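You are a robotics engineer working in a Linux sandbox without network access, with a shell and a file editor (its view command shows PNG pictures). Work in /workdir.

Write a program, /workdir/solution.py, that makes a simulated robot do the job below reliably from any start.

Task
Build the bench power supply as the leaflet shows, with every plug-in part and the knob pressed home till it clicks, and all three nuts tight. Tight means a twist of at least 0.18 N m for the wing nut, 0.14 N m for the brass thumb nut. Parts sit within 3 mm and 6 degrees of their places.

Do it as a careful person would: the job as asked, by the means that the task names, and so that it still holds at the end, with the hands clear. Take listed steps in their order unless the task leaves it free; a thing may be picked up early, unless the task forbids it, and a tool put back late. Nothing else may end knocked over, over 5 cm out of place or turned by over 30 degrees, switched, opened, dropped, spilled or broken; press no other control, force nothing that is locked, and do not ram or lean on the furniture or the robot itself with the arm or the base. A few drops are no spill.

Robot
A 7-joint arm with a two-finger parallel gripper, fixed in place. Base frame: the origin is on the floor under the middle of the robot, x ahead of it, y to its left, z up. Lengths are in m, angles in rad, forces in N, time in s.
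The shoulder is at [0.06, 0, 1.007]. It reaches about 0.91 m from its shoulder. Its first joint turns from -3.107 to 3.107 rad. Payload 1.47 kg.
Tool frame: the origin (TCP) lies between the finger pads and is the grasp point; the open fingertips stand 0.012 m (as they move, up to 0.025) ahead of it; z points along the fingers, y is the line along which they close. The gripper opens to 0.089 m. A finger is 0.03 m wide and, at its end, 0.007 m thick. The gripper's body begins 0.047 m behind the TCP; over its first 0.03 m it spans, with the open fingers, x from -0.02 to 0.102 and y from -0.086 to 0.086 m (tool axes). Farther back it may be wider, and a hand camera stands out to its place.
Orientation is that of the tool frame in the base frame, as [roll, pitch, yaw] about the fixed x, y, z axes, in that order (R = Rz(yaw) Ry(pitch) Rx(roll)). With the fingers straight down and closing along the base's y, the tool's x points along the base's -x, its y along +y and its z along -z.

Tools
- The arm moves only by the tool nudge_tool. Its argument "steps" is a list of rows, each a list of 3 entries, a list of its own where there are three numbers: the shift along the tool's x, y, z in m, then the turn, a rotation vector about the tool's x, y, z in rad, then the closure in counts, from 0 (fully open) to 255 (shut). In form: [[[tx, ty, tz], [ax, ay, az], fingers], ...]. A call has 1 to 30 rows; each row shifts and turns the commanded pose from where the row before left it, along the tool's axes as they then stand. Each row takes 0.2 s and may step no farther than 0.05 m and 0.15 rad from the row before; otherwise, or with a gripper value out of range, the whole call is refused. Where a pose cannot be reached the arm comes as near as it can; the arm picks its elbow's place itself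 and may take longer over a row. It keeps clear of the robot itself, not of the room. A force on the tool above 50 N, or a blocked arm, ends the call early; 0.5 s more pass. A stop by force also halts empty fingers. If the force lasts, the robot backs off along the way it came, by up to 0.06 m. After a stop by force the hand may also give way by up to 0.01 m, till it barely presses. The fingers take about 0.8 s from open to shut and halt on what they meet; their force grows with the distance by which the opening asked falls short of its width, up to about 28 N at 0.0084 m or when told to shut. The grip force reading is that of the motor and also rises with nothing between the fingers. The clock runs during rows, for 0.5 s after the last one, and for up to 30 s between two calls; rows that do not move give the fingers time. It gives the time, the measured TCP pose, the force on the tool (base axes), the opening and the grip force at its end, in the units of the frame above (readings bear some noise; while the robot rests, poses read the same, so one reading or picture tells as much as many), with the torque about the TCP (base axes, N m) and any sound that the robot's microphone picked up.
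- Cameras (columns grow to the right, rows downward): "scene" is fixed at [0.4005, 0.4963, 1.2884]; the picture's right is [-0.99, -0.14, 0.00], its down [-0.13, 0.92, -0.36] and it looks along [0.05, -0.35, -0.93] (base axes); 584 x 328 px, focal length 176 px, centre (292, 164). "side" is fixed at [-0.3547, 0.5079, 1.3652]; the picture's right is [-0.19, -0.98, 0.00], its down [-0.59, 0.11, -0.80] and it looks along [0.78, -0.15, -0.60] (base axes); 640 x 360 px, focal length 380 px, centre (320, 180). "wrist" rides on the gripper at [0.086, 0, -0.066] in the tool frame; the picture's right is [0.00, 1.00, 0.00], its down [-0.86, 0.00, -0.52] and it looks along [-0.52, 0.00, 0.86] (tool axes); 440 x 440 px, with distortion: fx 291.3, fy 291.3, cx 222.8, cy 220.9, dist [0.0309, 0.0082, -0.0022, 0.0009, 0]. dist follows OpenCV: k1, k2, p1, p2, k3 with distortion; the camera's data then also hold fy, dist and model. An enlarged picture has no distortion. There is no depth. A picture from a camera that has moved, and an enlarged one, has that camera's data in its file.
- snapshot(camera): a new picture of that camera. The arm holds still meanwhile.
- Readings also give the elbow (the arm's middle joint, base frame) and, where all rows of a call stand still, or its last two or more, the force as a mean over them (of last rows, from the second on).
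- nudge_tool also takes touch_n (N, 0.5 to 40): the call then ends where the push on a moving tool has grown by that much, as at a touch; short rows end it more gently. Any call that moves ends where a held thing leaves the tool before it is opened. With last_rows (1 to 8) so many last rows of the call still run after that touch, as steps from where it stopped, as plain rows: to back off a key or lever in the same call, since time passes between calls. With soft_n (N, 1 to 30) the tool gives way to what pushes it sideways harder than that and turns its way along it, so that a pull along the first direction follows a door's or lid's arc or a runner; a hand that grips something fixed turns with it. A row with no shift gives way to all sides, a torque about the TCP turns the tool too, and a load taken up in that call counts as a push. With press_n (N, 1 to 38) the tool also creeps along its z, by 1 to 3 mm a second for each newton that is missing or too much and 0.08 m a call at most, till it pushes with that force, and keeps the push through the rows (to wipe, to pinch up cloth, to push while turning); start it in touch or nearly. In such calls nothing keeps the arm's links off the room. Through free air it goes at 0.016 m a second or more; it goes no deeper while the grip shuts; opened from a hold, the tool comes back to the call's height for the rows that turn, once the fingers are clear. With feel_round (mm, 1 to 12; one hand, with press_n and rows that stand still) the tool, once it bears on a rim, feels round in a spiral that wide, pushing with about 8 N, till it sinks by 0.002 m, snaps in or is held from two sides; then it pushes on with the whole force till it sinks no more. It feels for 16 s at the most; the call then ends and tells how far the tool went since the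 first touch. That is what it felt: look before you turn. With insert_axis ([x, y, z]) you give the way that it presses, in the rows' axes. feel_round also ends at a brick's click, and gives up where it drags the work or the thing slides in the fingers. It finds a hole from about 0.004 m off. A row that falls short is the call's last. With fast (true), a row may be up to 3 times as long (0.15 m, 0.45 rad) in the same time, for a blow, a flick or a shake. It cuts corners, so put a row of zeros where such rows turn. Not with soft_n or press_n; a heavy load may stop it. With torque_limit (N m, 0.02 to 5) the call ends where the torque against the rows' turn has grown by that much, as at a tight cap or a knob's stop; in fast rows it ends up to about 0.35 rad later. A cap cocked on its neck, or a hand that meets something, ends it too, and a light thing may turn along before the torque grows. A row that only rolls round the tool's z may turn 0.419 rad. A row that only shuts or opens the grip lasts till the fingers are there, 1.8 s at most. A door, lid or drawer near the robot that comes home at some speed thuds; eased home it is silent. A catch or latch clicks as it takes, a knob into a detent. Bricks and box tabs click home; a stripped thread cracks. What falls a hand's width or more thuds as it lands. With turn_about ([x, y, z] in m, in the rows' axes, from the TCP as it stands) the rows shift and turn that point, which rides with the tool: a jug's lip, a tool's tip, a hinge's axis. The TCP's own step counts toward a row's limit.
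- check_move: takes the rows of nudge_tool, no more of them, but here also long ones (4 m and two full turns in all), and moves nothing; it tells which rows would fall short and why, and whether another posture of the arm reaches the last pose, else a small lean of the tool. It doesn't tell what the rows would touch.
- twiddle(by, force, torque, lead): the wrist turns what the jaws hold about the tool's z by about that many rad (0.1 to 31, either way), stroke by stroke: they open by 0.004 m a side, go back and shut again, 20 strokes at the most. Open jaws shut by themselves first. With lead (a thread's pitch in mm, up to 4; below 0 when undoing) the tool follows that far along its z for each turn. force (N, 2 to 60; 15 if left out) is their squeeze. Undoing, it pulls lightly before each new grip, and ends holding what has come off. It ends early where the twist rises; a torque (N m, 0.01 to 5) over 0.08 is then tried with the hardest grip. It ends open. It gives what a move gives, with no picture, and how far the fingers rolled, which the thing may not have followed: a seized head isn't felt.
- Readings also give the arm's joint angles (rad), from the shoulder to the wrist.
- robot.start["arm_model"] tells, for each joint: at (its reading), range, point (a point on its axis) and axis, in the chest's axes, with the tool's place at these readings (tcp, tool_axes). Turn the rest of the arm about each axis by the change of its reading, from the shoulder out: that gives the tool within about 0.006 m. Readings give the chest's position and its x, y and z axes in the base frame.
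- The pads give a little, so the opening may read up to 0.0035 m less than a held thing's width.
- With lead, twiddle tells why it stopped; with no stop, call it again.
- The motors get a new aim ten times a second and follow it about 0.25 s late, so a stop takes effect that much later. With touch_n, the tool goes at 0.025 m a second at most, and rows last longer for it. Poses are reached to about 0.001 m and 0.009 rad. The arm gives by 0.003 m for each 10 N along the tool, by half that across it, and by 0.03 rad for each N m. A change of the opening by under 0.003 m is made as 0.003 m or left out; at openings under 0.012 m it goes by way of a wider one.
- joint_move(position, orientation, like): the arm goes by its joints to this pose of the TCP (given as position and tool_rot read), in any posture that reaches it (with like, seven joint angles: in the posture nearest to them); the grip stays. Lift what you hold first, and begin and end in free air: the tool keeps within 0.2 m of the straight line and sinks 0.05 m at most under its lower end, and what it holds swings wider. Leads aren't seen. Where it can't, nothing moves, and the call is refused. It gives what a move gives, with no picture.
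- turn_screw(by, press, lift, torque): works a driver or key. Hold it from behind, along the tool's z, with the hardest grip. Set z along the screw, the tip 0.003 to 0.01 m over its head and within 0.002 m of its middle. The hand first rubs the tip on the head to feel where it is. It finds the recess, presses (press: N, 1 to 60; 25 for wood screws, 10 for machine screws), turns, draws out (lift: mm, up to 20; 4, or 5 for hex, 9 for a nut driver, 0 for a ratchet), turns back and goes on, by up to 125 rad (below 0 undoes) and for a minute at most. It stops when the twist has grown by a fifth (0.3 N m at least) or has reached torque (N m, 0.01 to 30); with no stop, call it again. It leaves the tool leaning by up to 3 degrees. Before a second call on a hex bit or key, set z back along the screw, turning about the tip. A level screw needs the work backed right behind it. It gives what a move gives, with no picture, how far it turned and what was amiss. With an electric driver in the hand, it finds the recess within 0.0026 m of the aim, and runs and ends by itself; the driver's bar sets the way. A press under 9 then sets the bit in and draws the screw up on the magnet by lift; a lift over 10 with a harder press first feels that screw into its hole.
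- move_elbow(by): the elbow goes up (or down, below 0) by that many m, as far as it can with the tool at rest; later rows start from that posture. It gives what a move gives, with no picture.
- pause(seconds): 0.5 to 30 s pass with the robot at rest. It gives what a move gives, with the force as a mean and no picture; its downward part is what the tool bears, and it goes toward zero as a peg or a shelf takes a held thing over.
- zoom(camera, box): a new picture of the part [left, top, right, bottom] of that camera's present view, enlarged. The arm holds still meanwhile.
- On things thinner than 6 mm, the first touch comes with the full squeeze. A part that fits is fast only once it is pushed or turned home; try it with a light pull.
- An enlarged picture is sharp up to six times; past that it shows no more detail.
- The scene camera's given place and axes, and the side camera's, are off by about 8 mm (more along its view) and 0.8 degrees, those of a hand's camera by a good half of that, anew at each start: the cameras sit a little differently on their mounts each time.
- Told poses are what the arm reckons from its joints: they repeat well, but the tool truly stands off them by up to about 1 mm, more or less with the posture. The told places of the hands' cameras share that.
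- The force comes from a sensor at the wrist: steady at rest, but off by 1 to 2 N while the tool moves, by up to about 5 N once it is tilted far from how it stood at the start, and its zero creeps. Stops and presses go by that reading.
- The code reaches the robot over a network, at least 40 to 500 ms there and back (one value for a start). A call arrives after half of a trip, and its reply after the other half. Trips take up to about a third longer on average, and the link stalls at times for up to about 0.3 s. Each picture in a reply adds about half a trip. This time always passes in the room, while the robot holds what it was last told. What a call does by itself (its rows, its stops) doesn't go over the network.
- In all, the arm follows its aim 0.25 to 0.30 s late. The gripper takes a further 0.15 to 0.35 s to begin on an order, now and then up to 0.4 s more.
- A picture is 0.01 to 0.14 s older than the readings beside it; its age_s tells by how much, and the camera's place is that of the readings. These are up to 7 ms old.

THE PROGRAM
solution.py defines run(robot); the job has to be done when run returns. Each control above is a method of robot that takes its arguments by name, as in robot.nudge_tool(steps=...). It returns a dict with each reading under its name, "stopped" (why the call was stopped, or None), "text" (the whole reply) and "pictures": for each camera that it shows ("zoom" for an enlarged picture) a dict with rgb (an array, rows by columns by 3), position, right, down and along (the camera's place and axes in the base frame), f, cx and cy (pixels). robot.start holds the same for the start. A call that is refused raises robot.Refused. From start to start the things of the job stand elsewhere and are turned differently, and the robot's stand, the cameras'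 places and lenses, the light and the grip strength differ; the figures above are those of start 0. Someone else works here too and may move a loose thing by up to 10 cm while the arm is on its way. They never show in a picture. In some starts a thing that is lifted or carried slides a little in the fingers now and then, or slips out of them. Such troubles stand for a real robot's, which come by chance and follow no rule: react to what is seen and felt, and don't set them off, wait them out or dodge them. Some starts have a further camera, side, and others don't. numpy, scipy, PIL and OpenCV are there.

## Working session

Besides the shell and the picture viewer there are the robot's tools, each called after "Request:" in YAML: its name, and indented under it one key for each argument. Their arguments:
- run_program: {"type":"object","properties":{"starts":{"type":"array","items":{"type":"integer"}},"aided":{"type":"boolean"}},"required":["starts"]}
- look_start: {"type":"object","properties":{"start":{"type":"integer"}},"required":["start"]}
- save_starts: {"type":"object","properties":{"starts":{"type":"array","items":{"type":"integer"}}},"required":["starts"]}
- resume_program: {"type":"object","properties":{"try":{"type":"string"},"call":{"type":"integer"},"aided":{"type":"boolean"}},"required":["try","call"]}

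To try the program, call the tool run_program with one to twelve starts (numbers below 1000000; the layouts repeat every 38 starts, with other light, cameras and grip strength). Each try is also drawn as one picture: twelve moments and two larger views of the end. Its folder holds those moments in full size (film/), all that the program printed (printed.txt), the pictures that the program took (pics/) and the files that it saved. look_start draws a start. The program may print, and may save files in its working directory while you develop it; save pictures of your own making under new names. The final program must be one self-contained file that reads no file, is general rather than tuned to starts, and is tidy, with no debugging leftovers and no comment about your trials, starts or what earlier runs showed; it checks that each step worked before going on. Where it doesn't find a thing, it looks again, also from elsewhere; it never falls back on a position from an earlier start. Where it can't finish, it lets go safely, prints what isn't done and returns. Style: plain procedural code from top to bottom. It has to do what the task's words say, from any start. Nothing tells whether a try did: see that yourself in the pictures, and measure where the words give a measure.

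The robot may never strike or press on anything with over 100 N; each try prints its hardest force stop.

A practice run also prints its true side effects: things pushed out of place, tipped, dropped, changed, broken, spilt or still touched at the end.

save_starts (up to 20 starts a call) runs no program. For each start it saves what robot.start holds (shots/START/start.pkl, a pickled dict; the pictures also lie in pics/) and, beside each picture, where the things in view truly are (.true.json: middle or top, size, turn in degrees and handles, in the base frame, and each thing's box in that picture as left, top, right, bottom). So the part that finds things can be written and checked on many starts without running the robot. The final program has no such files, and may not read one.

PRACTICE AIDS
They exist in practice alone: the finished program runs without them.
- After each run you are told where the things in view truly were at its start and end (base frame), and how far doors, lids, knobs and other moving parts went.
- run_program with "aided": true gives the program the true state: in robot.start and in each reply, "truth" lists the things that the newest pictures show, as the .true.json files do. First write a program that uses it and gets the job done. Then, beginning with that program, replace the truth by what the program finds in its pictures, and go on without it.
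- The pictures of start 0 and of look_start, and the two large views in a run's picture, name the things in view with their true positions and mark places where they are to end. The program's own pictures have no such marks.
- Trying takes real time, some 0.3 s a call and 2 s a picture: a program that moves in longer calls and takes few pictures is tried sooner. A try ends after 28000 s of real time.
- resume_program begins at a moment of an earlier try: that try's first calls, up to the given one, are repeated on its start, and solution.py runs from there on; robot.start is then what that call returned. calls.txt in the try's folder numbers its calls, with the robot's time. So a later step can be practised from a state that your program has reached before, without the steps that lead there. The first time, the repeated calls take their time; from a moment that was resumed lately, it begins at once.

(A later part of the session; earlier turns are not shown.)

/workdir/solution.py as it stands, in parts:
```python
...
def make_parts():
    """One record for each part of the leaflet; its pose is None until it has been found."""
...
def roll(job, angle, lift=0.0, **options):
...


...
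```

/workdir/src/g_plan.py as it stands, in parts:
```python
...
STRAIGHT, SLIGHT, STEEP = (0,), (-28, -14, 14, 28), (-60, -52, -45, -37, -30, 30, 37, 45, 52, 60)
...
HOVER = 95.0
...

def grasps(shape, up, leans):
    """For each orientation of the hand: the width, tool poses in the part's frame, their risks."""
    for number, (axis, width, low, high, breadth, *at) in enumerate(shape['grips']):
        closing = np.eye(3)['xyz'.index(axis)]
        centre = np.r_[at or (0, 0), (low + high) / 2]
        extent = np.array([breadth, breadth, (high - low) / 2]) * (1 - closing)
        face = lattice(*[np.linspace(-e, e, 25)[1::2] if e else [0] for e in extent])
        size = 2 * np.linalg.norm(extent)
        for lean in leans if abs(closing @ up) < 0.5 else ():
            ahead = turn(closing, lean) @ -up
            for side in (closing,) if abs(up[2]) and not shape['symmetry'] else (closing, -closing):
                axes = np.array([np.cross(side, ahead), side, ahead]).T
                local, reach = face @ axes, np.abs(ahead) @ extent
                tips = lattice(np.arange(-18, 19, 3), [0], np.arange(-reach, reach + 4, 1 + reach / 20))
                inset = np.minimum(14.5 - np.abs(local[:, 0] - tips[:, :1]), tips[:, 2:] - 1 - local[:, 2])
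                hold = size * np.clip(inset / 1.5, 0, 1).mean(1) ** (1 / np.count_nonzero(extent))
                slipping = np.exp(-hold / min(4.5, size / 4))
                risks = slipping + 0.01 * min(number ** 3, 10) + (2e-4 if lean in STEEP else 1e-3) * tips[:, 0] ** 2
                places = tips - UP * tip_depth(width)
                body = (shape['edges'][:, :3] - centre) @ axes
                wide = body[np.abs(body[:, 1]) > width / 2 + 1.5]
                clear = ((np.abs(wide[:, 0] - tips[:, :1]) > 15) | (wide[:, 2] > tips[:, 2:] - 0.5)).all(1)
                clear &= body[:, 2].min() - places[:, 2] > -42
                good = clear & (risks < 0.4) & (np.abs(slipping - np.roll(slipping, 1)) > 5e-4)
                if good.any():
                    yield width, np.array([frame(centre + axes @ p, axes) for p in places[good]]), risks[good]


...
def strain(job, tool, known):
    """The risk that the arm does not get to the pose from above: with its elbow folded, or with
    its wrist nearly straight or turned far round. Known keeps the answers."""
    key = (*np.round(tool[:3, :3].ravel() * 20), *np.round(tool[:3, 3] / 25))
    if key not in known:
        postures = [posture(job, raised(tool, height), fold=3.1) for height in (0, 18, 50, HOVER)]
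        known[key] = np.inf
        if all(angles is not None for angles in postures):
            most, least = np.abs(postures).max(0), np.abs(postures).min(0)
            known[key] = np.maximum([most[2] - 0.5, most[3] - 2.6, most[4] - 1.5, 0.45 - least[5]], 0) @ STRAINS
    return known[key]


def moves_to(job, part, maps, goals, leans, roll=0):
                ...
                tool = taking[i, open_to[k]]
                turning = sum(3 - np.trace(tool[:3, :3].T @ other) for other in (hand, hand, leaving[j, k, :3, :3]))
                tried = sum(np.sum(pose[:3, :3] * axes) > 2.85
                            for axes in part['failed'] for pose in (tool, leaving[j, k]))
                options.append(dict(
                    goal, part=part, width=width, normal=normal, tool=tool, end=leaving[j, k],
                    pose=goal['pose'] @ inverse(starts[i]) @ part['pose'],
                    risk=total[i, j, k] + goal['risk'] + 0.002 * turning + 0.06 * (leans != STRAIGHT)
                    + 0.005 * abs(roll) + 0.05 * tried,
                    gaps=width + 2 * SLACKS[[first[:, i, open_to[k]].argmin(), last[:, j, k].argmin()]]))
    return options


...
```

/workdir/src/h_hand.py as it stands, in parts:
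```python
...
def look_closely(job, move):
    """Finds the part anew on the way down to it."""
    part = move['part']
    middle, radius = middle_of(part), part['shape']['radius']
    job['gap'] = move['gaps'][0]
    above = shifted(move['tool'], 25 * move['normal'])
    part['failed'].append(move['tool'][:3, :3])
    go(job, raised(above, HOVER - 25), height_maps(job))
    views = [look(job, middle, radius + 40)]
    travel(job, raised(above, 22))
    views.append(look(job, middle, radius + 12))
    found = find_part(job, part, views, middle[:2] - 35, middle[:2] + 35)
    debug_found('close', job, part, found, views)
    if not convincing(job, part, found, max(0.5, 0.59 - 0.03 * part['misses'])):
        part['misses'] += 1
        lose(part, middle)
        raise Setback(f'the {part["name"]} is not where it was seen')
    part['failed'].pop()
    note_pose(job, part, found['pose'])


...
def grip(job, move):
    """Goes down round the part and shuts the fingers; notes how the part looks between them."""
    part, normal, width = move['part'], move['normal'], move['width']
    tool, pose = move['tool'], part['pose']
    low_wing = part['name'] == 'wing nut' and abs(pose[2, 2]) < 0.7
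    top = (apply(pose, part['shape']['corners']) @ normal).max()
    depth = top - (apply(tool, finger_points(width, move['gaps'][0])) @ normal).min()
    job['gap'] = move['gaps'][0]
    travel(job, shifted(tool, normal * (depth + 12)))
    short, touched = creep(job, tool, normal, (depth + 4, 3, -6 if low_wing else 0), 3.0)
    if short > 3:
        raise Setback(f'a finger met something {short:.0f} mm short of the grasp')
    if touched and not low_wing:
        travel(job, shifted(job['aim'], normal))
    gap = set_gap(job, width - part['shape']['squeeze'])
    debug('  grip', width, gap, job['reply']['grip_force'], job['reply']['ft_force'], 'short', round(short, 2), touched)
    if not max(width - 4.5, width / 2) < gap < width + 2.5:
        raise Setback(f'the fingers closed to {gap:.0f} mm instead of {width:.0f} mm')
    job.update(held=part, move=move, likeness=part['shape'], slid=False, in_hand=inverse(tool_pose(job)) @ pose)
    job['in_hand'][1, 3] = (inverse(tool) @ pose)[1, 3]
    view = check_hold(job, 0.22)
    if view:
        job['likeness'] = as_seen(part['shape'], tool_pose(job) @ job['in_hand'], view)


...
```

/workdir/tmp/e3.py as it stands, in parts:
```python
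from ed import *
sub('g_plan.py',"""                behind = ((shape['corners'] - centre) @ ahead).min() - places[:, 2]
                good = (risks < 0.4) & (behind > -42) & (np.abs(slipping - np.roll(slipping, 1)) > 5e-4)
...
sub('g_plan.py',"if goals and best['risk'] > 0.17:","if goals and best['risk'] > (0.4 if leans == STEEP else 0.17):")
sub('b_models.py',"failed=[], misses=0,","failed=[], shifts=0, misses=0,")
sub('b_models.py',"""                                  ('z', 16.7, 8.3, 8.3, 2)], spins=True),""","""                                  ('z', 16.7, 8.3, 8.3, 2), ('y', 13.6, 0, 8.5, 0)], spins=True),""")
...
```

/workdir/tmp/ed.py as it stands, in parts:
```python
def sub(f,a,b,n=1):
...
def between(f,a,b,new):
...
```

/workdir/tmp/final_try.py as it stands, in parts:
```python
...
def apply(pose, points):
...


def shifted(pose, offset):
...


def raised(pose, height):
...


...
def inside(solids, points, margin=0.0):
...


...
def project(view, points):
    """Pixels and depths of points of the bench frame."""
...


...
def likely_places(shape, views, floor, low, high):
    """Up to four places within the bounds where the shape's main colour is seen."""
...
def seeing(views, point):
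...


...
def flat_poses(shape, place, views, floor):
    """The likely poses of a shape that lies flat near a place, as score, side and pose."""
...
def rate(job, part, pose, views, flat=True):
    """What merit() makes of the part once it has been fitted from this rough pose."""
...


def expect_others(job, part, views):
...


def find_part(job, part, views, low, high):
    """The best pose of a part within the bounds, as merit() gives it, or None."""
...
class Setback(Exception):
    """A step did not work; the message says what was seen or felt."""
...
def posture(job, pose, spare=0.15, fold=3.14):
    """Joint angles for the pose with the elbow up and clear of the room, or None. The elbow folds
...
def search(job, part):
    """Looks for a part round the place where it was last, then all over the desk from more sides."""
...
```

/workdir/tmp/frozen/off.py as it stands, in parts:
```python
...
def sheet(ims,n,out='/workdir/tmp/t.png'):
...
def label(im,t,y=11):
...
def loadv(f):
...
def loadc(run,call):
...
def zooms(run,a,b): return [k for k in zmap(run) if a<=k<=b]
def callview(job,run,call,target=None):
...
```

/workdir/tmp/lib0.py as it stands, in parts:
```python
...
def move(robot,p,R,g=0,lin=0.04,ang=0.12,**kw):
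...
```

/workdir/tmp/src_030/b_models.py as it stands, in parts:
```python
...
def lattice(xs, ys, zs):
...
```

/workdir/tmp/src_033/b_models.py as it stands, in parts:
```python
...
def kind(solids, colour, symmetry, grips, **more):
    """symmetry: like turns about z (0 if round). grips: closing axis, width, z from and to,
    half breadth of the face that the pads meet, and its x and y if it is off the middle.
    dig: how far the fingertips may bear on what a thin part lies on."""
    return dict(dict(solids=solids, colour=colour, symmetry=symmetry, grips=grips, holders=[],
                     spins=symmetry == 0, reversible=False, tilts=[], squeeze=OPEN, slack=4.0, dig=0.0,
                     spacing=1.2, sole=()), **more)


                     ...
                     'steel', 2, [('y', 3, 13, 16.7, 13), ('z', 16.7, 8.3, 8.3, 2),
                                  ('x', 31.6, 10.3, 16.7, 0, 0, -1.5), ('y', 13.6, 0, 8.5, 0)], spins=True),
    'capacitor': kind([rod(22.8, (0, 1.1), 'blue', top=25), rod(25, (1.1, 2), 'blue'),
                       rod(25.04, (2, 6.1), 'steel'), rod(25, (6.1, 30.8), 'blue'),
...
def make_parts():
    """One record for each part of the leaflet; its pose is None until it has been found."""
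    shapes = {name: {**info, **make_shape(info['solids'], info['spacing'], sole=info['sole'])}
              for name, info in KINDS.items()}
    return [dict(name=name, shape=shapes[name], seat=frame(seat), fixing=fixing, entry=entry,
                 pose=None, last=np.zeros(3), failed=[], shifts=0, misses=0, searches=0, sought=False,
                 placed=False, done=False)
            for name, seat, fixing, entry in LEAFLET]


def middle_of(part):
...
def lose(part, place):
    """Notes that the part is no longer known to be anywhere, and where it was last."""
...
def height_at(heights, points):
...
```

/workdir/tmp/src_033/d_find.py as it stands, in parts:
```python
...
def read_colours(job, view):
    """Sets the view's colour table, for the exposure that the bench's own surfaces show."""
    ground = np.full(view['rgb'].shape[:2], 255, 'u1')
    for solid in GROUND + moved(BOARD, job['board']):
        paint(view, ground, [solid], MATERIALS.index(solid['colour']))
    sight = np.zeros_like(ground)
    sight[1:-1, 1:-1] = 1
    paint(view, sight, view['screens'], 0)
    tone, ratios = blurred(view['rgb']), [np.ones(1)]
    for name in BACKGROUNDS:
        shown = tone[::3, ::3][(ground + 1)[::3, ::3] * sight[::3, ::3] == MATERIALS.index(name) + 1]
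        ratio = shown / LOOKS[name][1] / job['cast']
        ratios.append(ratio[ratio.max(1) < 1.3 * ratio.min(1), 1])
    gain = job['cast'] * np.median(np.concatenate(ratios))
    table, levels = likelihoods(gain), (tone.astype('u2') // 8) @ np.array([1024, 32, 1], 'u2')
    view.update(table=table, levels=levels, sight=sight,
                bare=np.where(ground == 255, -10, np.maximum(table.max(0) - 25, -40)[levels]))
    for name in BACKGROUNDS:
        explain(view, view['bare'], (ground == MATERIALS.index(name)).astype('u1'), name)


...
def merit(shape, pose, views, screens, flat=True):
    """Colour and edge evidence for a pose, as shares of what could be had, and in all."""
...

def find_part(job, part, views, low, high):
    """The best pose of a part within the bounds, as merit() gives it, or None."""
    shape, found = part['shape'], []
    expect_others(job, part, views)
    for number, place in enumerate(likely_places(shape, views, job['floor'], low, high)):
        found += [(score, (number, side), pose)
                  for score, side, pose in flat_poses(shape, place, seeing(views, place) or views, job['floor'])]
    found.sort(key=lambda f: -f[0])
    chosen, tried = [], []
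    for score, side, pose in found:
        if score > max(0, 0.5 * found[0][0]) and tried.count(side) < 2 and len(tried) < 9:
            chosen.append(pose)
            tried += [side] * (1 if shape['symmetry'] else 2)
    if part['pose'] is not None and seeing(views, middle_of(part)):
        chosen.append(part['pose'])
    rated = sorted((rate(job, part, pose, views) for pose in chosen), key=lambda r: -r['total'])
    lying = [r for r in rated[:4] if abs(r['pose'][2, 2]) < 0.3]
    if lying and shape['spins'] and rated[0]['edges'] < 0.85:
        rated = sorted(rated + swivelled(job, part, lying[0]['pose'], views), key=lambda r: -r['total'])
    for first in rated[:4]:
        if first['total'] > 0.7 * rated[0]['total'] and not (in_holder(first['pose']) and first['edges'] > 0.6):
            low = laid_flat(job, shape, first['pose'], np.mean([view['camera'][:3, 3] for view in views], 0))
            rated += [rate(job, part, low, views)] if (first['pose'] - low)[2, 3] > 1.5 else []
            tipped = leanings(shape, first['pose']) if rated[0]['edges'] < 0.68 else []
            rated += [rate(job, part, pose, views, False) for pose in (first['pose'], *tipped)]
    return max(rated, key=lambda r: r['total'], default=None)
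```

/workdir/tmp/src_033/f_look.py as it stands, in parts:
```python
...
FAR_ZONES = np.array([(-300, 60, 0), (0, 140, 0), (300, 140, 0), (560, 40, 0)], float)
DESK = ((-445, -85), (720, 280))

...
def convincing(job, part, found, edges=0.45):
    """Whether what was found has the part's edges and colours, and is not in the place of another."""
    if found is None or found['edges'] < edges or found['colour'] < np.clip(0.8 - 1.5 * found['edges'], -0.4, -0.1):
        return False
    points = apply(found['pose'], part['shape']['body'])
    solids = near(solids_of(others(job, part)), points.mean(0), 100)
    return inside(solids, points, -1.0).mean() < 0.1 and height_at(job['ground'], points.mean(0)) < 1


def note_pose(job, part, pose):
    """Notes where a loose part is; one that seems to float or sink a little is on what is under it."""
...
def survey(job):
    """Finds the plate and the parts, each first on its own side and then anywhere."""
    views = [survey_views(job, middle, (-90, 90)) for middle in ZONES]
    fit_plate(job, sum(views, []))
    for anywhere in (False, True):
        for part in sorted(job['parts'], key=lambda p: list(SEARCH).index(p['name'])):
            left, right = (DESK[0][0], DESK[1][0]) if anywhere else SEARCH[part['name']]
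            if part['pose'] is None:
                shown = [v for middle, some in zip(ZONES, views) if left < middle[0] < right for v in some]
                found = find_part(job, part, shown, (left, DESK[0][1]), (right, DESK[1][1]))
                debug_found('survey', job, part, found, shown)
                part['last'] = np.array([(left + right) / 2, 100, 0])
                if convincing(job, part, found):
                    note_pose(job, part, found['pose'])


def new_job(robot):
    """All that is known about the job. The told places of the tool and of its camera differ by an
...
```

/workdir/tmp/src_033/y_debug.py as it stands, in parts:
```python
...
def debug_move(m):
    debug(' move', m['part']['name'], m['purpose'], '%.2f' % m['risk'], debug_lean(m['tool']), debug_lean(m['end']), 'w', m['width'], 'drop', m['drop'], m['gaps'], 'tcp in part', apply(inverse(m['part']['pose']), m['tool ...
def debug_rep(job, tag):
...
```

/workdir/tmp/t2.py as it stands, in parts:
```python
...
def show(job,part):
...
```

```bash
cd /workdir/tmp && f(){ grep -E "$2" ../runs/033_start$1/log.txt | sed -E 's/\[ +/[/g; s/ +/ /g; s/tcp in part/@/' | cut -c1-150 | head -${3:-20}; echo; }; f 59 "red fuse" 16; f 59 "thumb nut" 14; f 62 "rectifier" 14; f 63 "wing nut" 14; f 70 "wing nut" 12
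```

```text
 45 survey red fuse c0.75 e0.72 LEAN [-274.71 274.75 -2.36] up [0.01 0.97 -0.25]
 713 move red fuse shift 0.58 22l 37l w 29 drop 3.0 [36. 36.] @ [-0. 22.5 -2.2] to [-372.46 111.28 5.1 ]
 719 close red fuse c0.75 e0.79 [-274.47 276.78 -2.27] up [0.01 0.97 -0.25] [0.24 2.03 0.1 ] [-0. 0. 0.41]
 719 move red fuse shift 0.58 13l 28l w 29 drop 3.0 [36. 36.] @ [0. 23.5 -1.49] to [-372.46 111.28 5.1 ]
 724 SETBACK red fuse a finger met something 6 mm short of the grasp 
 737 search red fuse c0.75 e0.77 LEAN [-274.27 276.06 -2.45] up [0.01 0.97 -0.25]
 737 search red fuse c0.75 e0.77 LEAN [-274.27 276.06 -2.45] up [0.01 0.97 -0.25]
 737 move red fuse shift 0.60 13l 28l w 29 drop 5.5 [36. 36.] @ [-0. 19.64 0.56] to [-372.46 111.28 5.1 ]
 743 close red fuse c0.78 e0.81 [-274.3 277.14 -2.46] up [0.01 0.97 -0.25] [-0.03 1.09 -0. ] [0. -0. 0.28]
 743 move red fuse shift 0.63 22l 37l w 29 drop 5.5 [36. 36.] @ [0. 19.49 -3.68] to [-278. 66.25 5.1 ]
 748 SETBACK red fuse a finger met something 6 mm short of the grasp 
 761 search red fuse c0.78 e0.75 LEAN [-274.04 275.85 -2.06] up [-0.04 0.97 -0.24]
 761 search red fuse c0.79 e0.75 LEAN [-274.34 275.87 -2.1 ] up [0.03 0.97 -0.24]
 761 move red fuse shift 0.59 45h 60h w 29 drop 0.0 [36. 36.] @ [0. 22.09 -9.26] to [-282.89 69.94 5.1 ]
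 767 close red fuse c0.76 e0.81 [-274.42 276.28 -2.08] up [-0.04 0.97 -0.24] [-0.37 0.42 -0.01] [-0. 0. 0.17]
 767 move red fuse shift 0.59 45h 60h w 29 drop 0.0 [36. 36.] @ [0. 22.09 -9.26] to [-282.89 69.94 5.1 ]

 45 survey thumb nut c0.49 e0.67 [396.45 14.72 6.58] up [0. -0. 1.]
 45 survey thumb nut c0.58 e0.61 [302.97 -26.9 6.48] up [-0. -0. 1.]
 916 move thumb nut mount 0.03 0 0 w 19.8 drop 0.0 [26.8 26.8] @ [0. 0. 27.2] to [-74.87 99.92 59.03]
 922 close thumb nut c0.62 e0.88 [395.96 14.83 6.49] up [-0. -0. 1.] [-0.49 0.11 -0.01] [0. 0. -7.32]
 922 move thumb nut mount 0.03 0 0 w 19.8 drop 0.0 [26.8 26.8] @ [0. 0. 27.2] to [-74.87 99.92 59.03]
 928 SETBACK thumb nut the fingers closed to 0 mm instead of 20 mm 
 941 search thumb nut c0.56 e0.60 [365.7 -12.05 6.49] up [0. -0. 1.]
 941 search thumb nut c0.56 e0.60 [365.71 -12.06 6.49] up [-0. -0. 1.]
 941 move thumb nut mount 0.03 0 0 w 19.8 drop 0.0 [26.8 26.8] @ [0. 0. 27.2] to [-74.87 99.92 59.03]
 945 close thumb nut c0.87 e0.86 [365.57 -13.25 6.51] up [-0. 0. 1.] [-0.14 -1.2 -0.04] [0. 0. -4.65]
 945 move thumb nut mount 0.03 0 0 w 19.8 drop 0.0 [26.8 26.8] @ [0. -0. 27.2] to [-74.87 99.92 59.03]
 951 ref thumb nut c0.00 e0.94 [365.7 -13.37 6.49] up [-0. -0. 1.] [0.08 0.13 0.08] [0.01 -0. 0. ]
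 957 held thumb nut c0.00 e0.98 [-75.11 99.16 77.53] up [-0. -0. 1.] [-0.06 -0.27 -0.06] [0.01 0. -0. ]
1021 seat thumb nut c0.11 e0.92 [-74.43 99.9 59.21] up [0. 0. 1.] [0.04 -0.02 -0.02] [0.02 0.04 -0.69]

 51 survey rectifier c0.60 e0.44 [-256.31 248.17 13.94] up [-0. 1. 0.]
 51 survey rectifier c0.60 e0.44 [-256.31 248.17 13.94] up [-0. 1. 0.]
 61 search rectifier NONE
 61 search rectifier c0.06 e0.19 [93.02 -88.16 3.01] up [1. -0. 0.]
 91 search rectifier NONE
 91 search rectifier c0.47 e0.36 LEAN [-254.52 259.03 20.81] up [0.52 0.02 0.85]
 131 search rectifier NONE
 131 search rectifier c0.41 e0.67 LEAN [247.29 -84.6 11. ] up [0.83 -0.04 -0.55]
 472 move rectifier shift 0.12 33l 0 w 28 drop 0.0 [35. 35.] @ [21.81 0. 15. ] to [-151.14 -27.95 14. ]
 478 close rectifier c0.33 e0.27 LEAN [252.05 -88.94 8.02] up [0.84 0. 0.55] [4.76 -4.34 -2.98] [66.59 -2.58 -1.03]
 478 SETBACK rectifier the rectifier is not where it was seen 
 491 search rectifier c0.16 e0.14 LEAN [279.48 -128.05 10.51] up [-0.33 0.15 0.93]
 491 search rectifier c0.20 e0.65 LEAN [332.25 -93.77 6.51] up [0.98 0.14 0.16]
 491 move rectifier turn 0.09 29h 53l w 28 drop 0.0 [35. 35.] @ [16.69 0. 27.57] to [-150. -16. 6.]

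 46 survey wing nut c0.69 e0.74 LEAN [-288.09 149.09 5.97] up [-0.31 0.95 0.04]
 125 move wing nut shift 0.27 2 0 w 16.7 drop 0.0 [23.7 23.7] @ [-6.65 20.42 8.3 ] to [-282.03 -15.74 6.76]
 131 close wing nut c0.80 e0.87 [-287.59 148.97 7.03] up [-0.31 0.95 0.04] [0.5 -0.12 -0.01] [-0. 0. 0.39]
 131 move wing nut shift 0.26 2 0 w 16.7 drop 0.0 [23.7 23.7] @ [-6.65 20.42 8.3 ] to [-282.03 -15.74 6.76]
 137 ref wing nut c0.00 e0.91 [-286.75 150.19 7.09] up [-0.31 0.95 0.04] [0.37 1.01 0.38] [0.02 0. -0.01]
 143 held wing nut c0.00 e0.97 [-274.85 -8.59 27.76] up [-0.31 0.95 -0. ] [0.09 0.06 0.09] [-0. 0. -0.]
 147 move wing nut turn 0.32 60h 30l w 31.6 drop 5.5 [38.6 38.6] @ [-6.01 18.2 25.3 ] to [-276. -10. 0.05]
 153 close wing nut c0.79 e0.80 LEAN [-275.34 -9.53 6.8 ] up [-0.34 0.94 0.03] [0.84 -0.46 0. ] [-0.17 -2.6 0.36]
 153 move wing nut turn 0.28 58h 30l w 31.6 drop 5.5 [38.6 38.6] @ [-6.61 17.99 25.3 ] to [-276. -10. 0.05]
 159 ref wing nut c0.00 e0.85 [-276.31 -9.27 7.06] up [-0.34 0.94 0.03] [0.14 0.39 0.15] [0.01 0. -0.02]
 164 held wing nut c0.00 e0.94 [-277.93 -10.31 30.95] up [-0. -0. 1.] [0.17 0.17 0.18] [-0.02 -0. 0.02]
 168 move wing nut mount 0.02 0 0 w 3 drop 0.0 [10. 10.] @ [-0. 0. 35.49] to [-97.33 209.25 56.98]
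 174 close wing nut c0.63 e0.83 [-274.61 -10.67 8.38] up [0. 0. 1.] [2.13 -0.73 0. ] [0.06 0.1 1.09]
 174 move wing nut mount 0.01 0 0 w 3 drop 0.0 [10. 10.] @ [0. 0. 35.49] to [-97.33 209.25 56.98]

 48 survey wing nut c0.68 e0.78 LEAN [-225.52 234.47 6.94] up [0.32 0.95 0.02]
 262 move wing nut shift 0.35 1 0 w 31.6 drop 0.0 [38.6 38.6] @ [6.54 19.02 13.5 ] to [-323.11 126.68 6.76]
 268 close wing nut c0.61 e0.86 [-225.26 233.79 6.93] up [0.32 0.95 0.02] [0.26 -0.69 0.02] [0. -0. -0.34]
 268 move wing nut shift 0.35 1 0 w 31.6 drop 0.0 [38.6 38.6] @ [6.54 19.02 13.5 ] to [-323.11 126.68 6.76]
 274 SETBACK wing nut the fingers closed to 13 mm instead of 32 mm 
 287 search wing nut c0.47 e0.75 [-207.33 233.41 8.36] up [0. 0. 1.]
 287 search wing nut c0.47 e0.75 [-207.33 233.41 8.36] up [0. 0. 1.]
 287 move wing nut mount 0.01 0 0 w 3 drop 0.0 [10. 10.] @ [-0. 0. 35.49] to [-97.21 208.8 57.01]
 291 close wing nut c0.65 e0.87 [-207.13 233.08 8.36] up [-0. 0. 1.] [0.2 -0.34 -0.01] [0. 0. -1.37]
 291 move wing nut mount 0.01 0 0 w 3 drop 0.0 [10. 10.] @ [0. 0. 35.49] to [-97.21 208.8 57.01]
 297 ref wing nut c0.00 e0.86 [-206.96 233.24 8.6 ] up [-0. 0. 1.] [-0.14 -0. -0.13] [0. 0. -0.]
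 303 held wing nut c0.00 e0.88 [-97.19 209.11 77.19] up [-0. 0. 1.] [0.12 -0.03 0.11] [0. 0. -0.]
```

```bash
cd /workdir/tmp && grep -E "rectifier" ../runs/033_start62/log.txt | sed -E 's/\[ +/[/g; s/ +/ /g; s/tcp in part/@/' | cut -c1-150 | tail -n +15 | head -14; ls ../runs/033_start62/v*; cat > t3.py <<'E'
from off import *
ims=[]
for f in sorted(glob.glob('/workdir/runs/033_start62/v*_search.pkl'))[:2]+sorted(glob.glob('/workdir/runs/033_start62/v*_search.pkl'))[-1:]:
    d,job,part,views=loadv(f)
    vs=sorted(seeing(views,np.array([-256,250,14.])),key=lambda v:np.abs(project(v,np.array([-256,250,14.]))[0]-220).max())[:2]
    for v in vs:
        c,dd=project(v,np.array([-256,250,14.])); h=50*v['f']/dd; k=300/2/h
        ims.append(label(cv2.warpAffine(np.ascontiguousarray(v['rgb'][...,::-1]),np.array([[k,0,150-k*c[0]],[0,k,150-k*c[1]]]),(300,300),flags=cv2.INTER_CUBIC),f[-16:]))
sheet(ims,3)
E
python t3.py
```

```text
 495 close rectifier c0.15 e0.54 LEAN [346.17 -94.8 10.25] up [0.39 -0.06 0.92] [13.92 -1.03 3.73] [-85.74 -13.95 -153.98]
 495 SETBACK rectifier the rectifier is not where it was seen 
 506 search rectifier c0.07 e0.22 LEAN [281.5 -110.85 10.31] up [-0.22 0.38 0.9 ]
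 506 search rectifier c0.24 e0.31 LEAN [131.28 -91.11 4.26] up [1. 0. -0.07]
 536 search rectifier c0.36 e0.59 LEAN [391.21 -101.72 7.56] up [0.95 -0.3 -0.14]
 536 search rectifier c0.81 e0.71 [-256.19 249.25 13.98] up [1. 0. 0.]
 536 move rectifier shift 0.13 0 0 w 28 drop 0.0 [35. 35.] @ [21.81 0. 15. ] to [-157.52 2.1 14. ]
 540 close rectifier c0.52 e0.91 [-256.96 249.72 13.96] up [1. 0. 0.] [-0.76 0.47 -0.04] [-0. 0. -0.57]
 540 move rectifier shift 0.12 0 0 w 28 drop 0.0 [35. 35.] @ [21.81 0. 15. ] to [-157.52 2.1 14. ]
 546 ref rectifier c0.00 e0.89 [-257.06 249.87 13.88] up [1. -0. 0.] [-0.45 0.06 -0.42] [-0.04 -0. 0.03]
 552 held rectifier c0.00 e0.95 [-155.99 13.57 31.74] up [1. -0. -0.01] [0.13 0.02 0.12] [0. 0. 0.]
 556 move rectifier turn 0.08 36h 53l w 28 drop 0.0 [35. 35.] @ [16.69 -0. 27.57] to [-342. 104. 6.]
 562 close rectifier c0.76 e0.91 [-156.55 14.42 13.98] up [1. 0. -0.] [-0.41 -0.21 -0.05] [-0.05 0.08 0.14]
 562 move rectifier turn 0.08 37h 53l w 28 drop 0.0 [35. 35.] @ [16.69 0. 27.57] to [-342. 104. 6.]
../runs/033_start62/v0061_search.pkl
../runs/033_start62/v0091_search.pkl
../runs/033_start62/v0131_search.pkl
../runs/033_start62/v0478_close.pkl
../runs/033_start62/v0491_search.pkl
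../runs/033_start62/v0495_close.pkl
../runs/033_start62/v0506_search.pkl
../runs/033_start62/v0536_search.pkl
```

View /workdir/tmp/t.png

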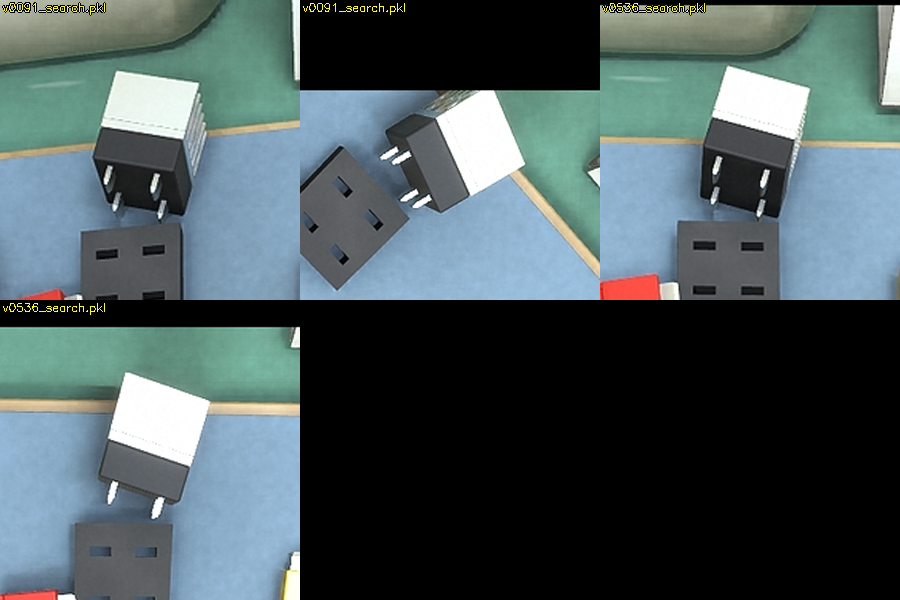

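```bash
cd /workdir/tmp && cat > t3.py <<'E'
from off import *
P=np.array([-256,250,14.])
for f in ['033_start62/v0091_search.pkl','033_start62/v0131_search.pkl']+[x[14:] for x in sorted(glob.glob('/workdir/runs/031_start32/v*_search.pkl'))[:3]]:
    d,job,part,views=loadv('/workdir/runs/'+f); print(f,part['name'],len(views))
    if 'start32' in f: P=np.array([-277,255,14.])
    shape=part['shape']; expect_others(job,part,views)
    print(' desk places',likely_places(shape,views,job['floor'],*DESK)[:,:2].tolist())
    pl=likely_places(shape,views,job['floor'],P[:2]-50,P[:2]+50); print(' near',pl.tolist(), len(seeing(views,P)))
    for place in pl[:1]:
        for sc,side,pose in sorted(flat_poses(shape,place,seeing(views,place) or views,job['floor']),key=lambda f:-f[0])[:6]:
            r=rate(job,part,pose,views); print('  ',round(sc),side,apply(pose,shape['middle']),pose[2,:3],pose[:3,2],'c%.2f e%.2f'%(r['colour'],r['edges']))
    r=find_part(job,part,views,P[:2]-50,P[:2]+50)
    if r: print(' ->c%.2f e%.2f'%(r['colour'],r['edges']),apply(r['pose'],shape['middle']),r['pose'][2,:3])
E
python t3.py
```

```text
033_start62/v0091_search.pkl rectifier 24
 desk places [[-257.0, 271.0], [-445.0, -85.0], [-331.0, -85.0], [-87.0, -85.0]]
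 near [[-256.0, 264.0, 2.379088160259652]] 4
   1622 0 [-254.63  255.61   11.45] [0. 0. 1.] [0. 0. 1.] c0.40 e0.26
   1601 0 [-256.99  262.88   12.39] [0. 0. 1.] [0. 0. 1.] c0.40 e0.27
   1587 0 [-255.83  258.11   12.18] [0. 0. 1.] [0. 0. 1.] c0.39 e0.25
   1555 0 [-254.92  262.5    13.58] [0. 0. 1.] [0. 0. 1.] c0.36 e0.27
   1026 3 [-261.17  252.98   14.89] [1. 0. 0.] [0.89 0.46 0.  ] c0.33 e0.28
   1016 3 [-253.48  266.09   14.89] [1. 0. 0.] [-0.12 -0.99  0.  ] c0.26 e0.37
 ->c0.26 e0.37 [-253.17  266.8    13.98] [ 1. -0. -0.]
033_start62/v0131_search.pkl rectifier 32
 desk places [[253.0, -85.0], [-395.0, -85.0], [-343.0, -85.0], [311.0, -85.0]]
 near [[-256.0, 250.0, 13.379088160259652]] 3
   1085 2 [-257.38  248.98   13.37] [0. 1. 0.] [0.28 0.96 0.  ] c0.48 e0.58
   1023 3 [-255.62  247.48   15.23] [1. 0. 0.] [0.39 0.92 0.  ] c0.64 e0.80
   933 3 [-259.7   247.52   13.96] [1. 0. 0.] [0.03 1.   0.  ] c0.51 e0.49
   712 2 [-259.84  245.14   13.77] [0. 1. 0.] [-0.04  1.    0.  ] c0.27 e0.41
   705 0 [-253.96  253.36   13.31] [0. 0. 1.] [0. 0. 1.] c0.37 e0.32
   691 1 [-255.17  244.37   17.86] [ 0.  0. -1.] [-0. -0. -1.] c0.31 e0.37
 ->c0.64 e0.80 [-256.93  248.38   13.99] [1. 0. 0.]
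031_start32/v0058_search.pkl rectifier 8
 desk places [[121.0, -85.0], [-53.0, -85.0], [123.0, 257.0], [55.0, -85.0]]
 near [] 0
031_start32/v0088_search.pkl rectifier 24
 desk places [[-273.0, 277.0], [-445.0, -85.0]]
 near [[-271.0, 265.0, 2.379088160259652]] 4
   2187 3 [-277.    254.91   13.62] [1. 0. 0.] [0.62 0.79 0.  ] c0.79 e0.82
   1863 0 [-271.74  262.89   11.17] [0. 0. 1.] [0. 0. 1.] c0.63 e0.27
   1767 2 [-276.58  255.38   12.82] [0. 1. 0.] [0.62 0.78 0.  ] c0.66 e0.50
   1749 0 [-271.76  264.3    14.42] [0. 0. 1.] [0. 0. 1.] c0.45 e0.22
   1732 0 [-272.01  263.21   13.2 ] [0. 0. 1.] [0. 0. 1.] c0.57 e0.19
   1665 0 [-276.3   264.96   11.82] [0. 0. 1.] [0. 0. 1.] c0.43 e0.26
 ->c0.79 e0.82 [-276.81  254.82   13.61] [ 1.  0. -0.]
031_start32/v1105_search.pkl thumb nut 8
 desk places [[197.0, -35.0]]
 near [] 0
```

```bash
cd /workdir/tmp && cat reg.py && cat mc.py
```

```text
from off import *
# reg.py RUN... : redo every 'close' look and the survey, and list what differs from the log
def cmp(tag,part,found,mid,up):
    if found is None: return print(tag,'NONE')
    m=apply(found['pose'],part['shape']['middle']); u=found['pose'][2,:3]
    d=np.linalg.norm(m-mid); z=abs(u[2]-up[2]) if not part['shape']['reversible'] else abs(abs(u[2])-abs(up[2]))
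    if d>float(os.environ.get('TOL',1.5)) or z>0.25 or os.environ.get('ALL'): print(tag,part['name'],'d%.1f'%d,'up %.2f->%.2f'%(up[2],u[2]),'c%.2f e%.2f'%(found['colour'],found['edges']),'' if found['flat'] else 'LEAN', 'yaw %.0f'%np.degrees(np.arctan2(found['pose'][1,2],found['pose'][0,2])),flush=True)
mode,names=sys.argv[1],sys.argv[2]
for run in sys.argv[3:]:
    L=open(f'/workdir/runs/{run}/log.txt').read().split('\n')
    for l in L:
        m=re.match(r' *(\d+) +%s (.*?) c(\S+) e(\S+) (LEAN)? ?\[(.*?)\] up \[(.*?)\]'%mode,l)
        if not m or not re.search(names,m[2]): continue
        c=int(m[1]); mid=np.array(m[6].split(),float); up=np.array(m[7].split(),float)
        job=loadc(run,c if mode=='survey' else c-1)
        cand=[p for p in job['parts'] if p['name']==m[2] and not p['done']]
        if not cand: continue
        part=min(cand,key=lambda p: 0 if p['pose'] is None else np.linalg.norm(middle_of(p)-mid)); part['pose']=None
        if mode=='survey':
            if 'sv' not in globals() or sv[0]!=run: sv=(run,[callview(job,run,k) for k in zooms(run,0,c)[-24:]])
            views=seeing(sv[1],mid)
        else: views=[callview(job,run,k,mid) for k in zooms(run,c-3,c)]
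        cmp('%s %d (c%s e%s)'%(run[4:],c,m[3],m[4]),part,find_part(job,part,views,mid[:2]-35,mid[:2]+35),mid,up)
from off import *
import collections
STARTS=[2,5,7,11,13,14,15,16,17,18,19,6]
def state(st,i):
    for c in sorted(glob.glob(f'/workdir/runs/028_start{st}/c[0-9]*.pkl')):
        s=pickle.load(open(c,'rb'))
        if s['held'] is None and s['parts'][i]['pose'] is not None and not s['parts'][i]['done'] and (i==0 or s['parts'][i-1]['done']): return s
def case(seed):
    rng=np.random.default_rng(seed)
    i=PARTS[seed%len(PARTS)]; st=STARTS[rng.integers(12)]
    s=state(st,i)
    if s is None: return None
    job=debug_load(None,s); part=job['parts'][i]; shape=part['shape']
    maps=height_maps(job,part); rests=resting_turns(shape)
    side=rng.integers(len(rests))
    if i in (0,1,2,16): side=0 if rng.random()<.7 or i in (0,1) else 1
    if i==8: side=[3,5][rng.integers(2)]
    if i in (6,7,9,10,11) and side==0: side=3
    if i in (12,13): side=2
    for _ in range(200):
        p=middle_of(part)+(part['seat'][:3,3]-middle_of(part))*rng.random()**2+rng.normal(size=3)*45
        pose=frame(p,turn(UP,rng.uniform(0,360))@rests[side])@frame(-shape['middle'])
        pose[2,3]-=headroom(maps[0.7],pose,shape['hull'])
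        low=apply(pose,shape['hull']); z=low[:,2].min()
        under=height_at(maps[0.7],p)
        if abs(z-under)<1 and z<13 and p[1]>-80 and p[0]>-440: break
    else: return None
    part['pose']=pose; seq=[]; t=time.time(); ok=False
    for n in range(7):
        try: m=choose_move(job,part)
        except Setback: seq.append('NONE'); break
        seq.append('%s%s%.2f/%s/%s/w%d'%('' if m['part'] is part else 'N',m['purpose'][0],m['risk'],debug_lean(m['tool']),debug_lean(m['end']),m['width']))
        if m['purpose']=='mount': ok=True; break
        m['part']['pose']=m['pose']; m['part']['shifts']+=m['purpose']=='shift'
    return ok,'%d s%d %s side%d at %s z%.0f %s %.0fs'%(seed,st,part['name'],side,np.round(p[:2]),z,' '.join(seq),time.time()-t)
if __name__=='__main__':
    PARTS=eval(sys.argv[3]) if len(sys.argv)>3 else list(range(20))
    for seed in range(int(sys.argv[1]),int(sys.argv[2])):
        r=case(seed)
        if r: print('ok  ' if r[0] else 'FAIL',r[1],flush=True)
```

```bash
cd /workdir/tmp && cp ../solution.py old_sol.py && cat > e1.py <<'E'
from ed import *
sub('g_plan.py','''def grasps(shape, up, leans):''','''def pinched(points, axes, width, tips):
    """For each place of the fingertips, whether the pads meet the points opposite each other."""
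    local, spans = points @ axes, []
    for side in (-1, 1):
        met = side * local[:, 1] > width / 2 - 1.5
        under = (np.abs(local[met, 0] - tips[:, :1]) < 15) & (local[met, 2] < tips[:, 2:] + 0.5)
        flat = points[met] - local[met, 1:2] * axes[:, 1]
        spans.append(np.where(under[..., None], np.c_[flat, -flat], -99).max(1, initial=-99))
    return (spans[0] + np.roll(spans[1], 3, 1) > -1).all(1)


def grasps(shape, up, leans):''')
sub('g_plan.py','''                good = clear & (risks < 0.4) & (np.abs(slipping - np.roll(slipping, 1)) > 5e-4)
''','''                good = clear & (risks < 0.4) & (np.abs(slipping - np.roll(slipping, 1)) > 5e-4)
                good[good] = pinched(shape['edges'][:, :3] - centre, axes, width, tips[good])
''')
E
python e1.py; cd ..; ./build.sh z_dev; cd tmp; cat > t3.py <<'E'
from off import *
import old_sol as O, collections
parts=make_parts(); seen=set()
for p in parts:
    if p['name'] in seen: continue
    seen.add(p['name']); sh=p['shape']
    for up in np.vstack([np.eye(3),-np.eye(3)]):
        out=[]
        for M in (O,S):
            t=time.time(); c=collections.Counter()
            for w,tools,risks in M.grasps(sh,up,STRAIGHT+SLIGHT+STEEP): c[w]+=len(tools)
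            out.append((dict(c),time.time()-t))
        if out[0][0]!=out[1][0] or out[1][1]>0.5: print(p['name'],up,{w:(n,out[1][0].get(w,0)) for w,n in out[0][0].items() if n!=out[1][0].get(w,0)},'%.2f %.2f'%(out[0][1],out[1][1]))
E
python t3.py
```

```text
transformer [1. 0. 0.] {28: (3466, 3182)} 0.04 0.14
transformer [0. 1. 0.] {28: (3466, 3182)} 0.05 0.13
transformer [-1. -0. -0.] {28: (3466, 3182)} 0.03 0.09
transformer [-0. -1. -0.] {28: (3466, 3182)} 0.04 0.12
wing nut [1. 0. 0.] {3: (1188, 1104), 16.7: (1430, 56)} 0.04 0.07
wing nut [0. 1. 0.] {16.7: (1430, 186)} 0.02 0.03
wing nut [0. 0. 1.] {3: (1932, 1772)} 0.04 0.08
wing nut [-1. -0. -0.] {3: (1188, 1104), 16.7: (1430, 56)} 0.04 0.07
wing nut [-0. -1. -0.] {16.7: (1430, 186)} 0.02 0.03
regulator card [1. 0. 0.] {51.5: (362, 292)} 0.05 0.11
regulator card [0. 1. 0.] {10.8: (4300, 3728)} 0.02 0.11
regulator card [0. 0. 1.] {10.8: (4560, 2382), 51.5: (128, 90)} 0.08 0.27
regulator card [-0. -1. -0.] {10.8: (4266, 3086)} 0.03 0.11
regulator card [-0. -0. -1.] {10.8: (4516, 4482), 51.5: (88, 62)} 0.08 0.23
orange relay [1. 0. 0.] {40.4: (1394, 1376)} 0.04 0.09
orange relay [0. 1. 0.] {40.4: (1394, 1366)} 0.04 0.11
orange relay [-1. -0. -0.] {40.4: (1394, 1376)} 0.04 0.10
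orange relay [-0. -1. -0.] {40.4: (1394, 1386)} 0.04 0.10
white relay [1. 0. 0.] {40.4: (1394, 1376)} 0.04 0.10
white relay [0. 1. 0.] {40.4: (1394, 1366)} 0.04 0.10
white relay [-1. -0. -0.] {40.4: (1394, 1376)} 0.04 0.10
white relay [-0. -1. -0.] {40.4: (1394, 1386)} 0.04 0.10
purple relay [1. 0. 0.] {40.4: (1394, 1376)} 0.04 0.10
purple relay [0. 1. 0.] {40.4: (1394, 1366)} 0.04 0.11
purple relay [-1. -0. -0.] {40.4: (1394, 1376)} 0.04 0.10
purple relay [-0. -1. -0.] {40.4: (1394, 1386)} 0.04 0.11
yellow fuse [1. 0. 0.] {28: (1848, 1704)} 0.05 0.11
yellow fuse [0. 1. 0.] {28: (1848, 1686)} 0.04 0.08
yellow fuse [-1. -0. -0.] {28: (1848, 1704)} 0.05 0.11
yellow fuse [-0. -1. -0.] {28: (1848, 1686)} 0.04 0.08
red fuse [1. 0. 0.] {28: (1848, 1704)} 0.04 0.10
red fuse [0. 1. 0.] {28: (1848, 1686)} 0.04 0.07
red fuse [-1. -0. -0.] {28: (1848, 1704)} 0.05 0.11
red fuse [-0. -1. -0.] {28: (1848, 1686)} 0.04 0.07
```

```bash
cd /workdir/tmp && cp src_033/g_plan.py ../src/g_plan.py && cat > e1.py <<'E'
from ed import *
sub('g_plan.py','''                clear &= body[:, 2].min() - places[:, 2] > -42
''','''                clear &= body[:, 2].min() - places[:, 2] > -42
                for x, _, z in (np.reshape(shape['prongs'].get(width, ()), (-1, 3)) - centre) @ axes:
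                    clear &= (np.abs(x - tips[:, 0]) < 14.5) & (z < tips[:, 2] + 1)
''')
sub('b_models.py','''    dig: how far the fingertips may bear on what a thin part lies on."""''','''    prongs: for a grip's width, the points that a pad has to cover all at once.
    dig: how far the fingertips may bear on what a thin part lies on."""''')
sub('b_models.py','''spacing=1.2, sole=()), **more)''','''prongs={}, spacing=1.2, sole=()), **more)''')
sub('b_models.py','''('y', 13.6, 0, 8.5, 0)], spins=True),''','''('y', 13.6, 0, 8.5, 0)],
                     spins=True, prongs={16.7: [(-11, 0, 16.7), (11, 0, 16.7)]}),''')
sub('b_models.py','''failed=[], shifts=0,''','''failed=[], misfits=[], shifts=0,''')
sub('b_models.py',''' misses=0, searches=0, sought=False,
                 placed=False''',''' misses=0, searches=0,
                 sought=False, placed=False''')
sub('g_plan.py','''+ 0.005 * abs(roll) + 0.05 * tried,''','''+ 0.005 * abs(roll) + 0.05 * tried ** 1.5 + 0.1 * part['misfits'].count(width),''')
sub('h_hand.py','''        raise Setback(f'the fingers closed to {gap:.0f} mm instead''','''        part['misfits'] += [width] * (gap > 1)
        raise Setback(f'the fingers closed to {gap:.0f} mm instead''')
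sub('g_plan.py','np.round(tool[:3, 3] / 25))','np.round(tool[:3, 3] / 15))')
sub('h_hand.py','''    above = shifted(move['tool'], 25 * move['normal'])
''','''    above = shifted(move['tool'], 25 * move['normal'])
    if posture(job, raised(above, HOVER - 25)) is None:
        above = raised(move['tool'], 25)
''')
between('d_find.py','def find_part(','    lying = [r','''def flat_fits(job, part, places, views):
    """Fits of the part from the likeliest of its poses that lie flat near the places."""
    shape, found = part['shape'], []
    for number, place in enumerate(places):
        found += [(score, (number, side), pose)
                  for score, side, pose in flat_poses(shape, place, seeing(views, place) or views, job['floor'])]
    found.sort(key=lambda f: -f[0])
    fits, tried = [], []
    for score, side, pose in found:
        if score > max(0, 0.5 * found[0][0]) and tried.count(side) < 2 and len(tried) < 9:
            fits.append(rate(job, part, pose, views))
            tried += [side] * (1 if shape['symmetry'] else 2)
    return fits


def find_part(job, part, views, low, high):
    """The best pose of a part within the bounds, as merit() gives it, or None."""
    shape = part['shape']
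    expect_others(job, part, views)
    rated = flat_fits(job, part, likely_places(shape, views, job['floor'], low, high), views)
    if part['pose'] is not None and seeing(views, middle_of(part)):
        rated.append(rate(job, part, part['pose'], views))
    best = max(rated, key=lambda r: r['total'], default=None)
    if best and best['edges'] < 0.55:
        mark = apply(best['pose'], shape.get('mark', shape['middle']))
        rated += flat_fits(job, part, mark + lattice([-8, 8], [-8, 8], [0]), views)
    rated.sort(key=lambda r: -r['total'])
''')
sub('d_find.py','np.where(ground == 255, -10,','np.where(ground == 255, -3,')
sub('f_look.py','DESK = ((-445, -85), (720, 280))','DESK = ((-445, -78), (720, 280))')
sub('f_look.py','''                part['last'] = np.array([(left + right) / 2, 100, 0])
                if convincing(job, part, found):
                    note_pose(job, part, found['pose'])
''','''                if convincing(job, part, found):
                    note_pose(job, part, found['pose'])
                elif not anywhere:
                    lose(part, found['pose'][:3, 3] if found else np.array([(left + right) / 2, 100, 0]))
''')
sub('f_look.py','''    return inside(solids, points, -1.0).mean() < 0.1 and height_at(job['ground'], points.mean(0)) < 1
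''','''    on_desk = points[:, 1].mean() > DESK[0][1] and height_at(job['ground'], points.mean(0)) < 1
    return on_desk and inside(solids, points, -1.0).mean() < 0.1
''')
E
python e1.py; cd ..; ./build.sh z_dev; cd tmp; cat > t3.py <<'E'
from off import *
import t2
for run,c in (('61',160),('61',190),('61',240),('61',267),('61',319),('70',262),('63',125)):
    job=loadc('033_start'+run,c); part=job['parts'][3]; part['failed']=[]
    l=[l for l in open(f'/workdir/runs/033_start{run}/log.txt') if re.match(r' *\d+ +(search|survey) wing',l) and int(l.split()[0])<=c][-1]
    k=int(l.split()[0])
    if part['pose'] is None:
        mid=np.array(re.search(r'\[(.*?)\]',l)[1].split(),float)
        views=seeing([callview(job,'033_start'+run,z) for z in zooms('033_start'+run,k-12,k)],mid)
        f=find_part(job,part,views,mid[:2]-35,mid[:2]+35); note_pose(job,part,f['pose'])
    print(run,c,middle_of(part),part['pose'][2,:3]); t2.show(job,part)
E
python t3.py
```

```text
61 160 [-242.27  108.87    6.87] [0.32 0.95 0.02]
onward move wing nut turn 0.97 29l 60h w 31.6 drop 5.5 [38.6 38.6] tcp in part [ 6.8  20.28 19.79] to [-318.     98.      0.05]
shift move wing nut shift 0.14 0 0 w 16.7 drop 0.0 [23.7 23.7] tcp in part [ 6.83 20.36  8.3 ] to [-312.97   91.37    6.76]
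drag inf
 move wing nut shift 0.39 0 0 w 16.7 drop 0.0 [23.7 23.7] tcp in part [ 6.83 20.36  8.3 ] to [248.3  128.6    6.76]
1.8732285499572754
61 190 [219.98 123.17   6.22] [-0.02  0.83 -0.56]
onward inf
shift move wing nut shift 0.88 2 37l w 31.6 drop 0.0 [38.6 38.6] tcp in part [-0.43 22.48  6.7 ] to [245.45 134.29   6.76]
drag inf
 move wing nut shift 1.00 2 37l w 31.6 drop 0.0 [38.6 38.6] tcp in part [-0.43 22.48  6.7 ] to [-183.96  232.15    6.76]
12.871253490447998
61 240 [-266.71  176.19    7.2 ] [0.36 0.93 0.07]
onward inf
shift inf
drag inf
there is no room to take hold of it
4.947464227676392
61 267 [-271.09  176.33    6.89] [0.36 0.93 0.04]
onward inf
shift inf
drag inf
there is no room to take hold of it
5.1681740283966064
61 319 [-279.84  176.1     6.84] [0.33 0.94 0.02]
onward inf
shift inf
drag inf
 move red fuse shift 1.18 3 0 w 28 drop 0.0 [35. 35.] tcp in part [16.   22.66  8.  ] to [-335.6  138.8    5.1]
5.69747257232666
70 262 [-225.52  234.47    6.92] [0.32 0.95 0.02]
onward inf
shift move wing nut shift 0.23 1 0 w 31.6 drop 0.0 [38.6 38.6] tcp in part [ 6.54 19.02 13.5 ] to [-321.82  120.44    6.76]
drag inf
 move wing nut shift 0.35 1 0 w 31.6 drop 0.0 [38.6 38.6] tcp in part [ 6.54 19.02 13.5 ] to [-323.11  126.68    6.76]
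1.33115816116333
63 125 [-288.09  149.09    7.04] [-0.31  0.95  0.04]
onward move wing nut turn 0.41 42h 45l w 31.6 drop 5.5 [38.6 38.6] tcp in part [-6.41 19.7  22.99] to [-276.    -10.      0.05]
shift move wing nut shift 0.15 2 0 w 16.7 drop 0.0 [23.7 23.7] tcp in part [-6.65 20.42  8.3 ] to [-282.03  -15.74    6.76]
drag inf
 move wing nut shift 0.27 2 0 w 16.7 drop 0.0 [23.7 23.7] tcp in part [-6.65 20.42  8.3 ] to [-282.03  -15.74    6.76]
0.6945350170135498
```

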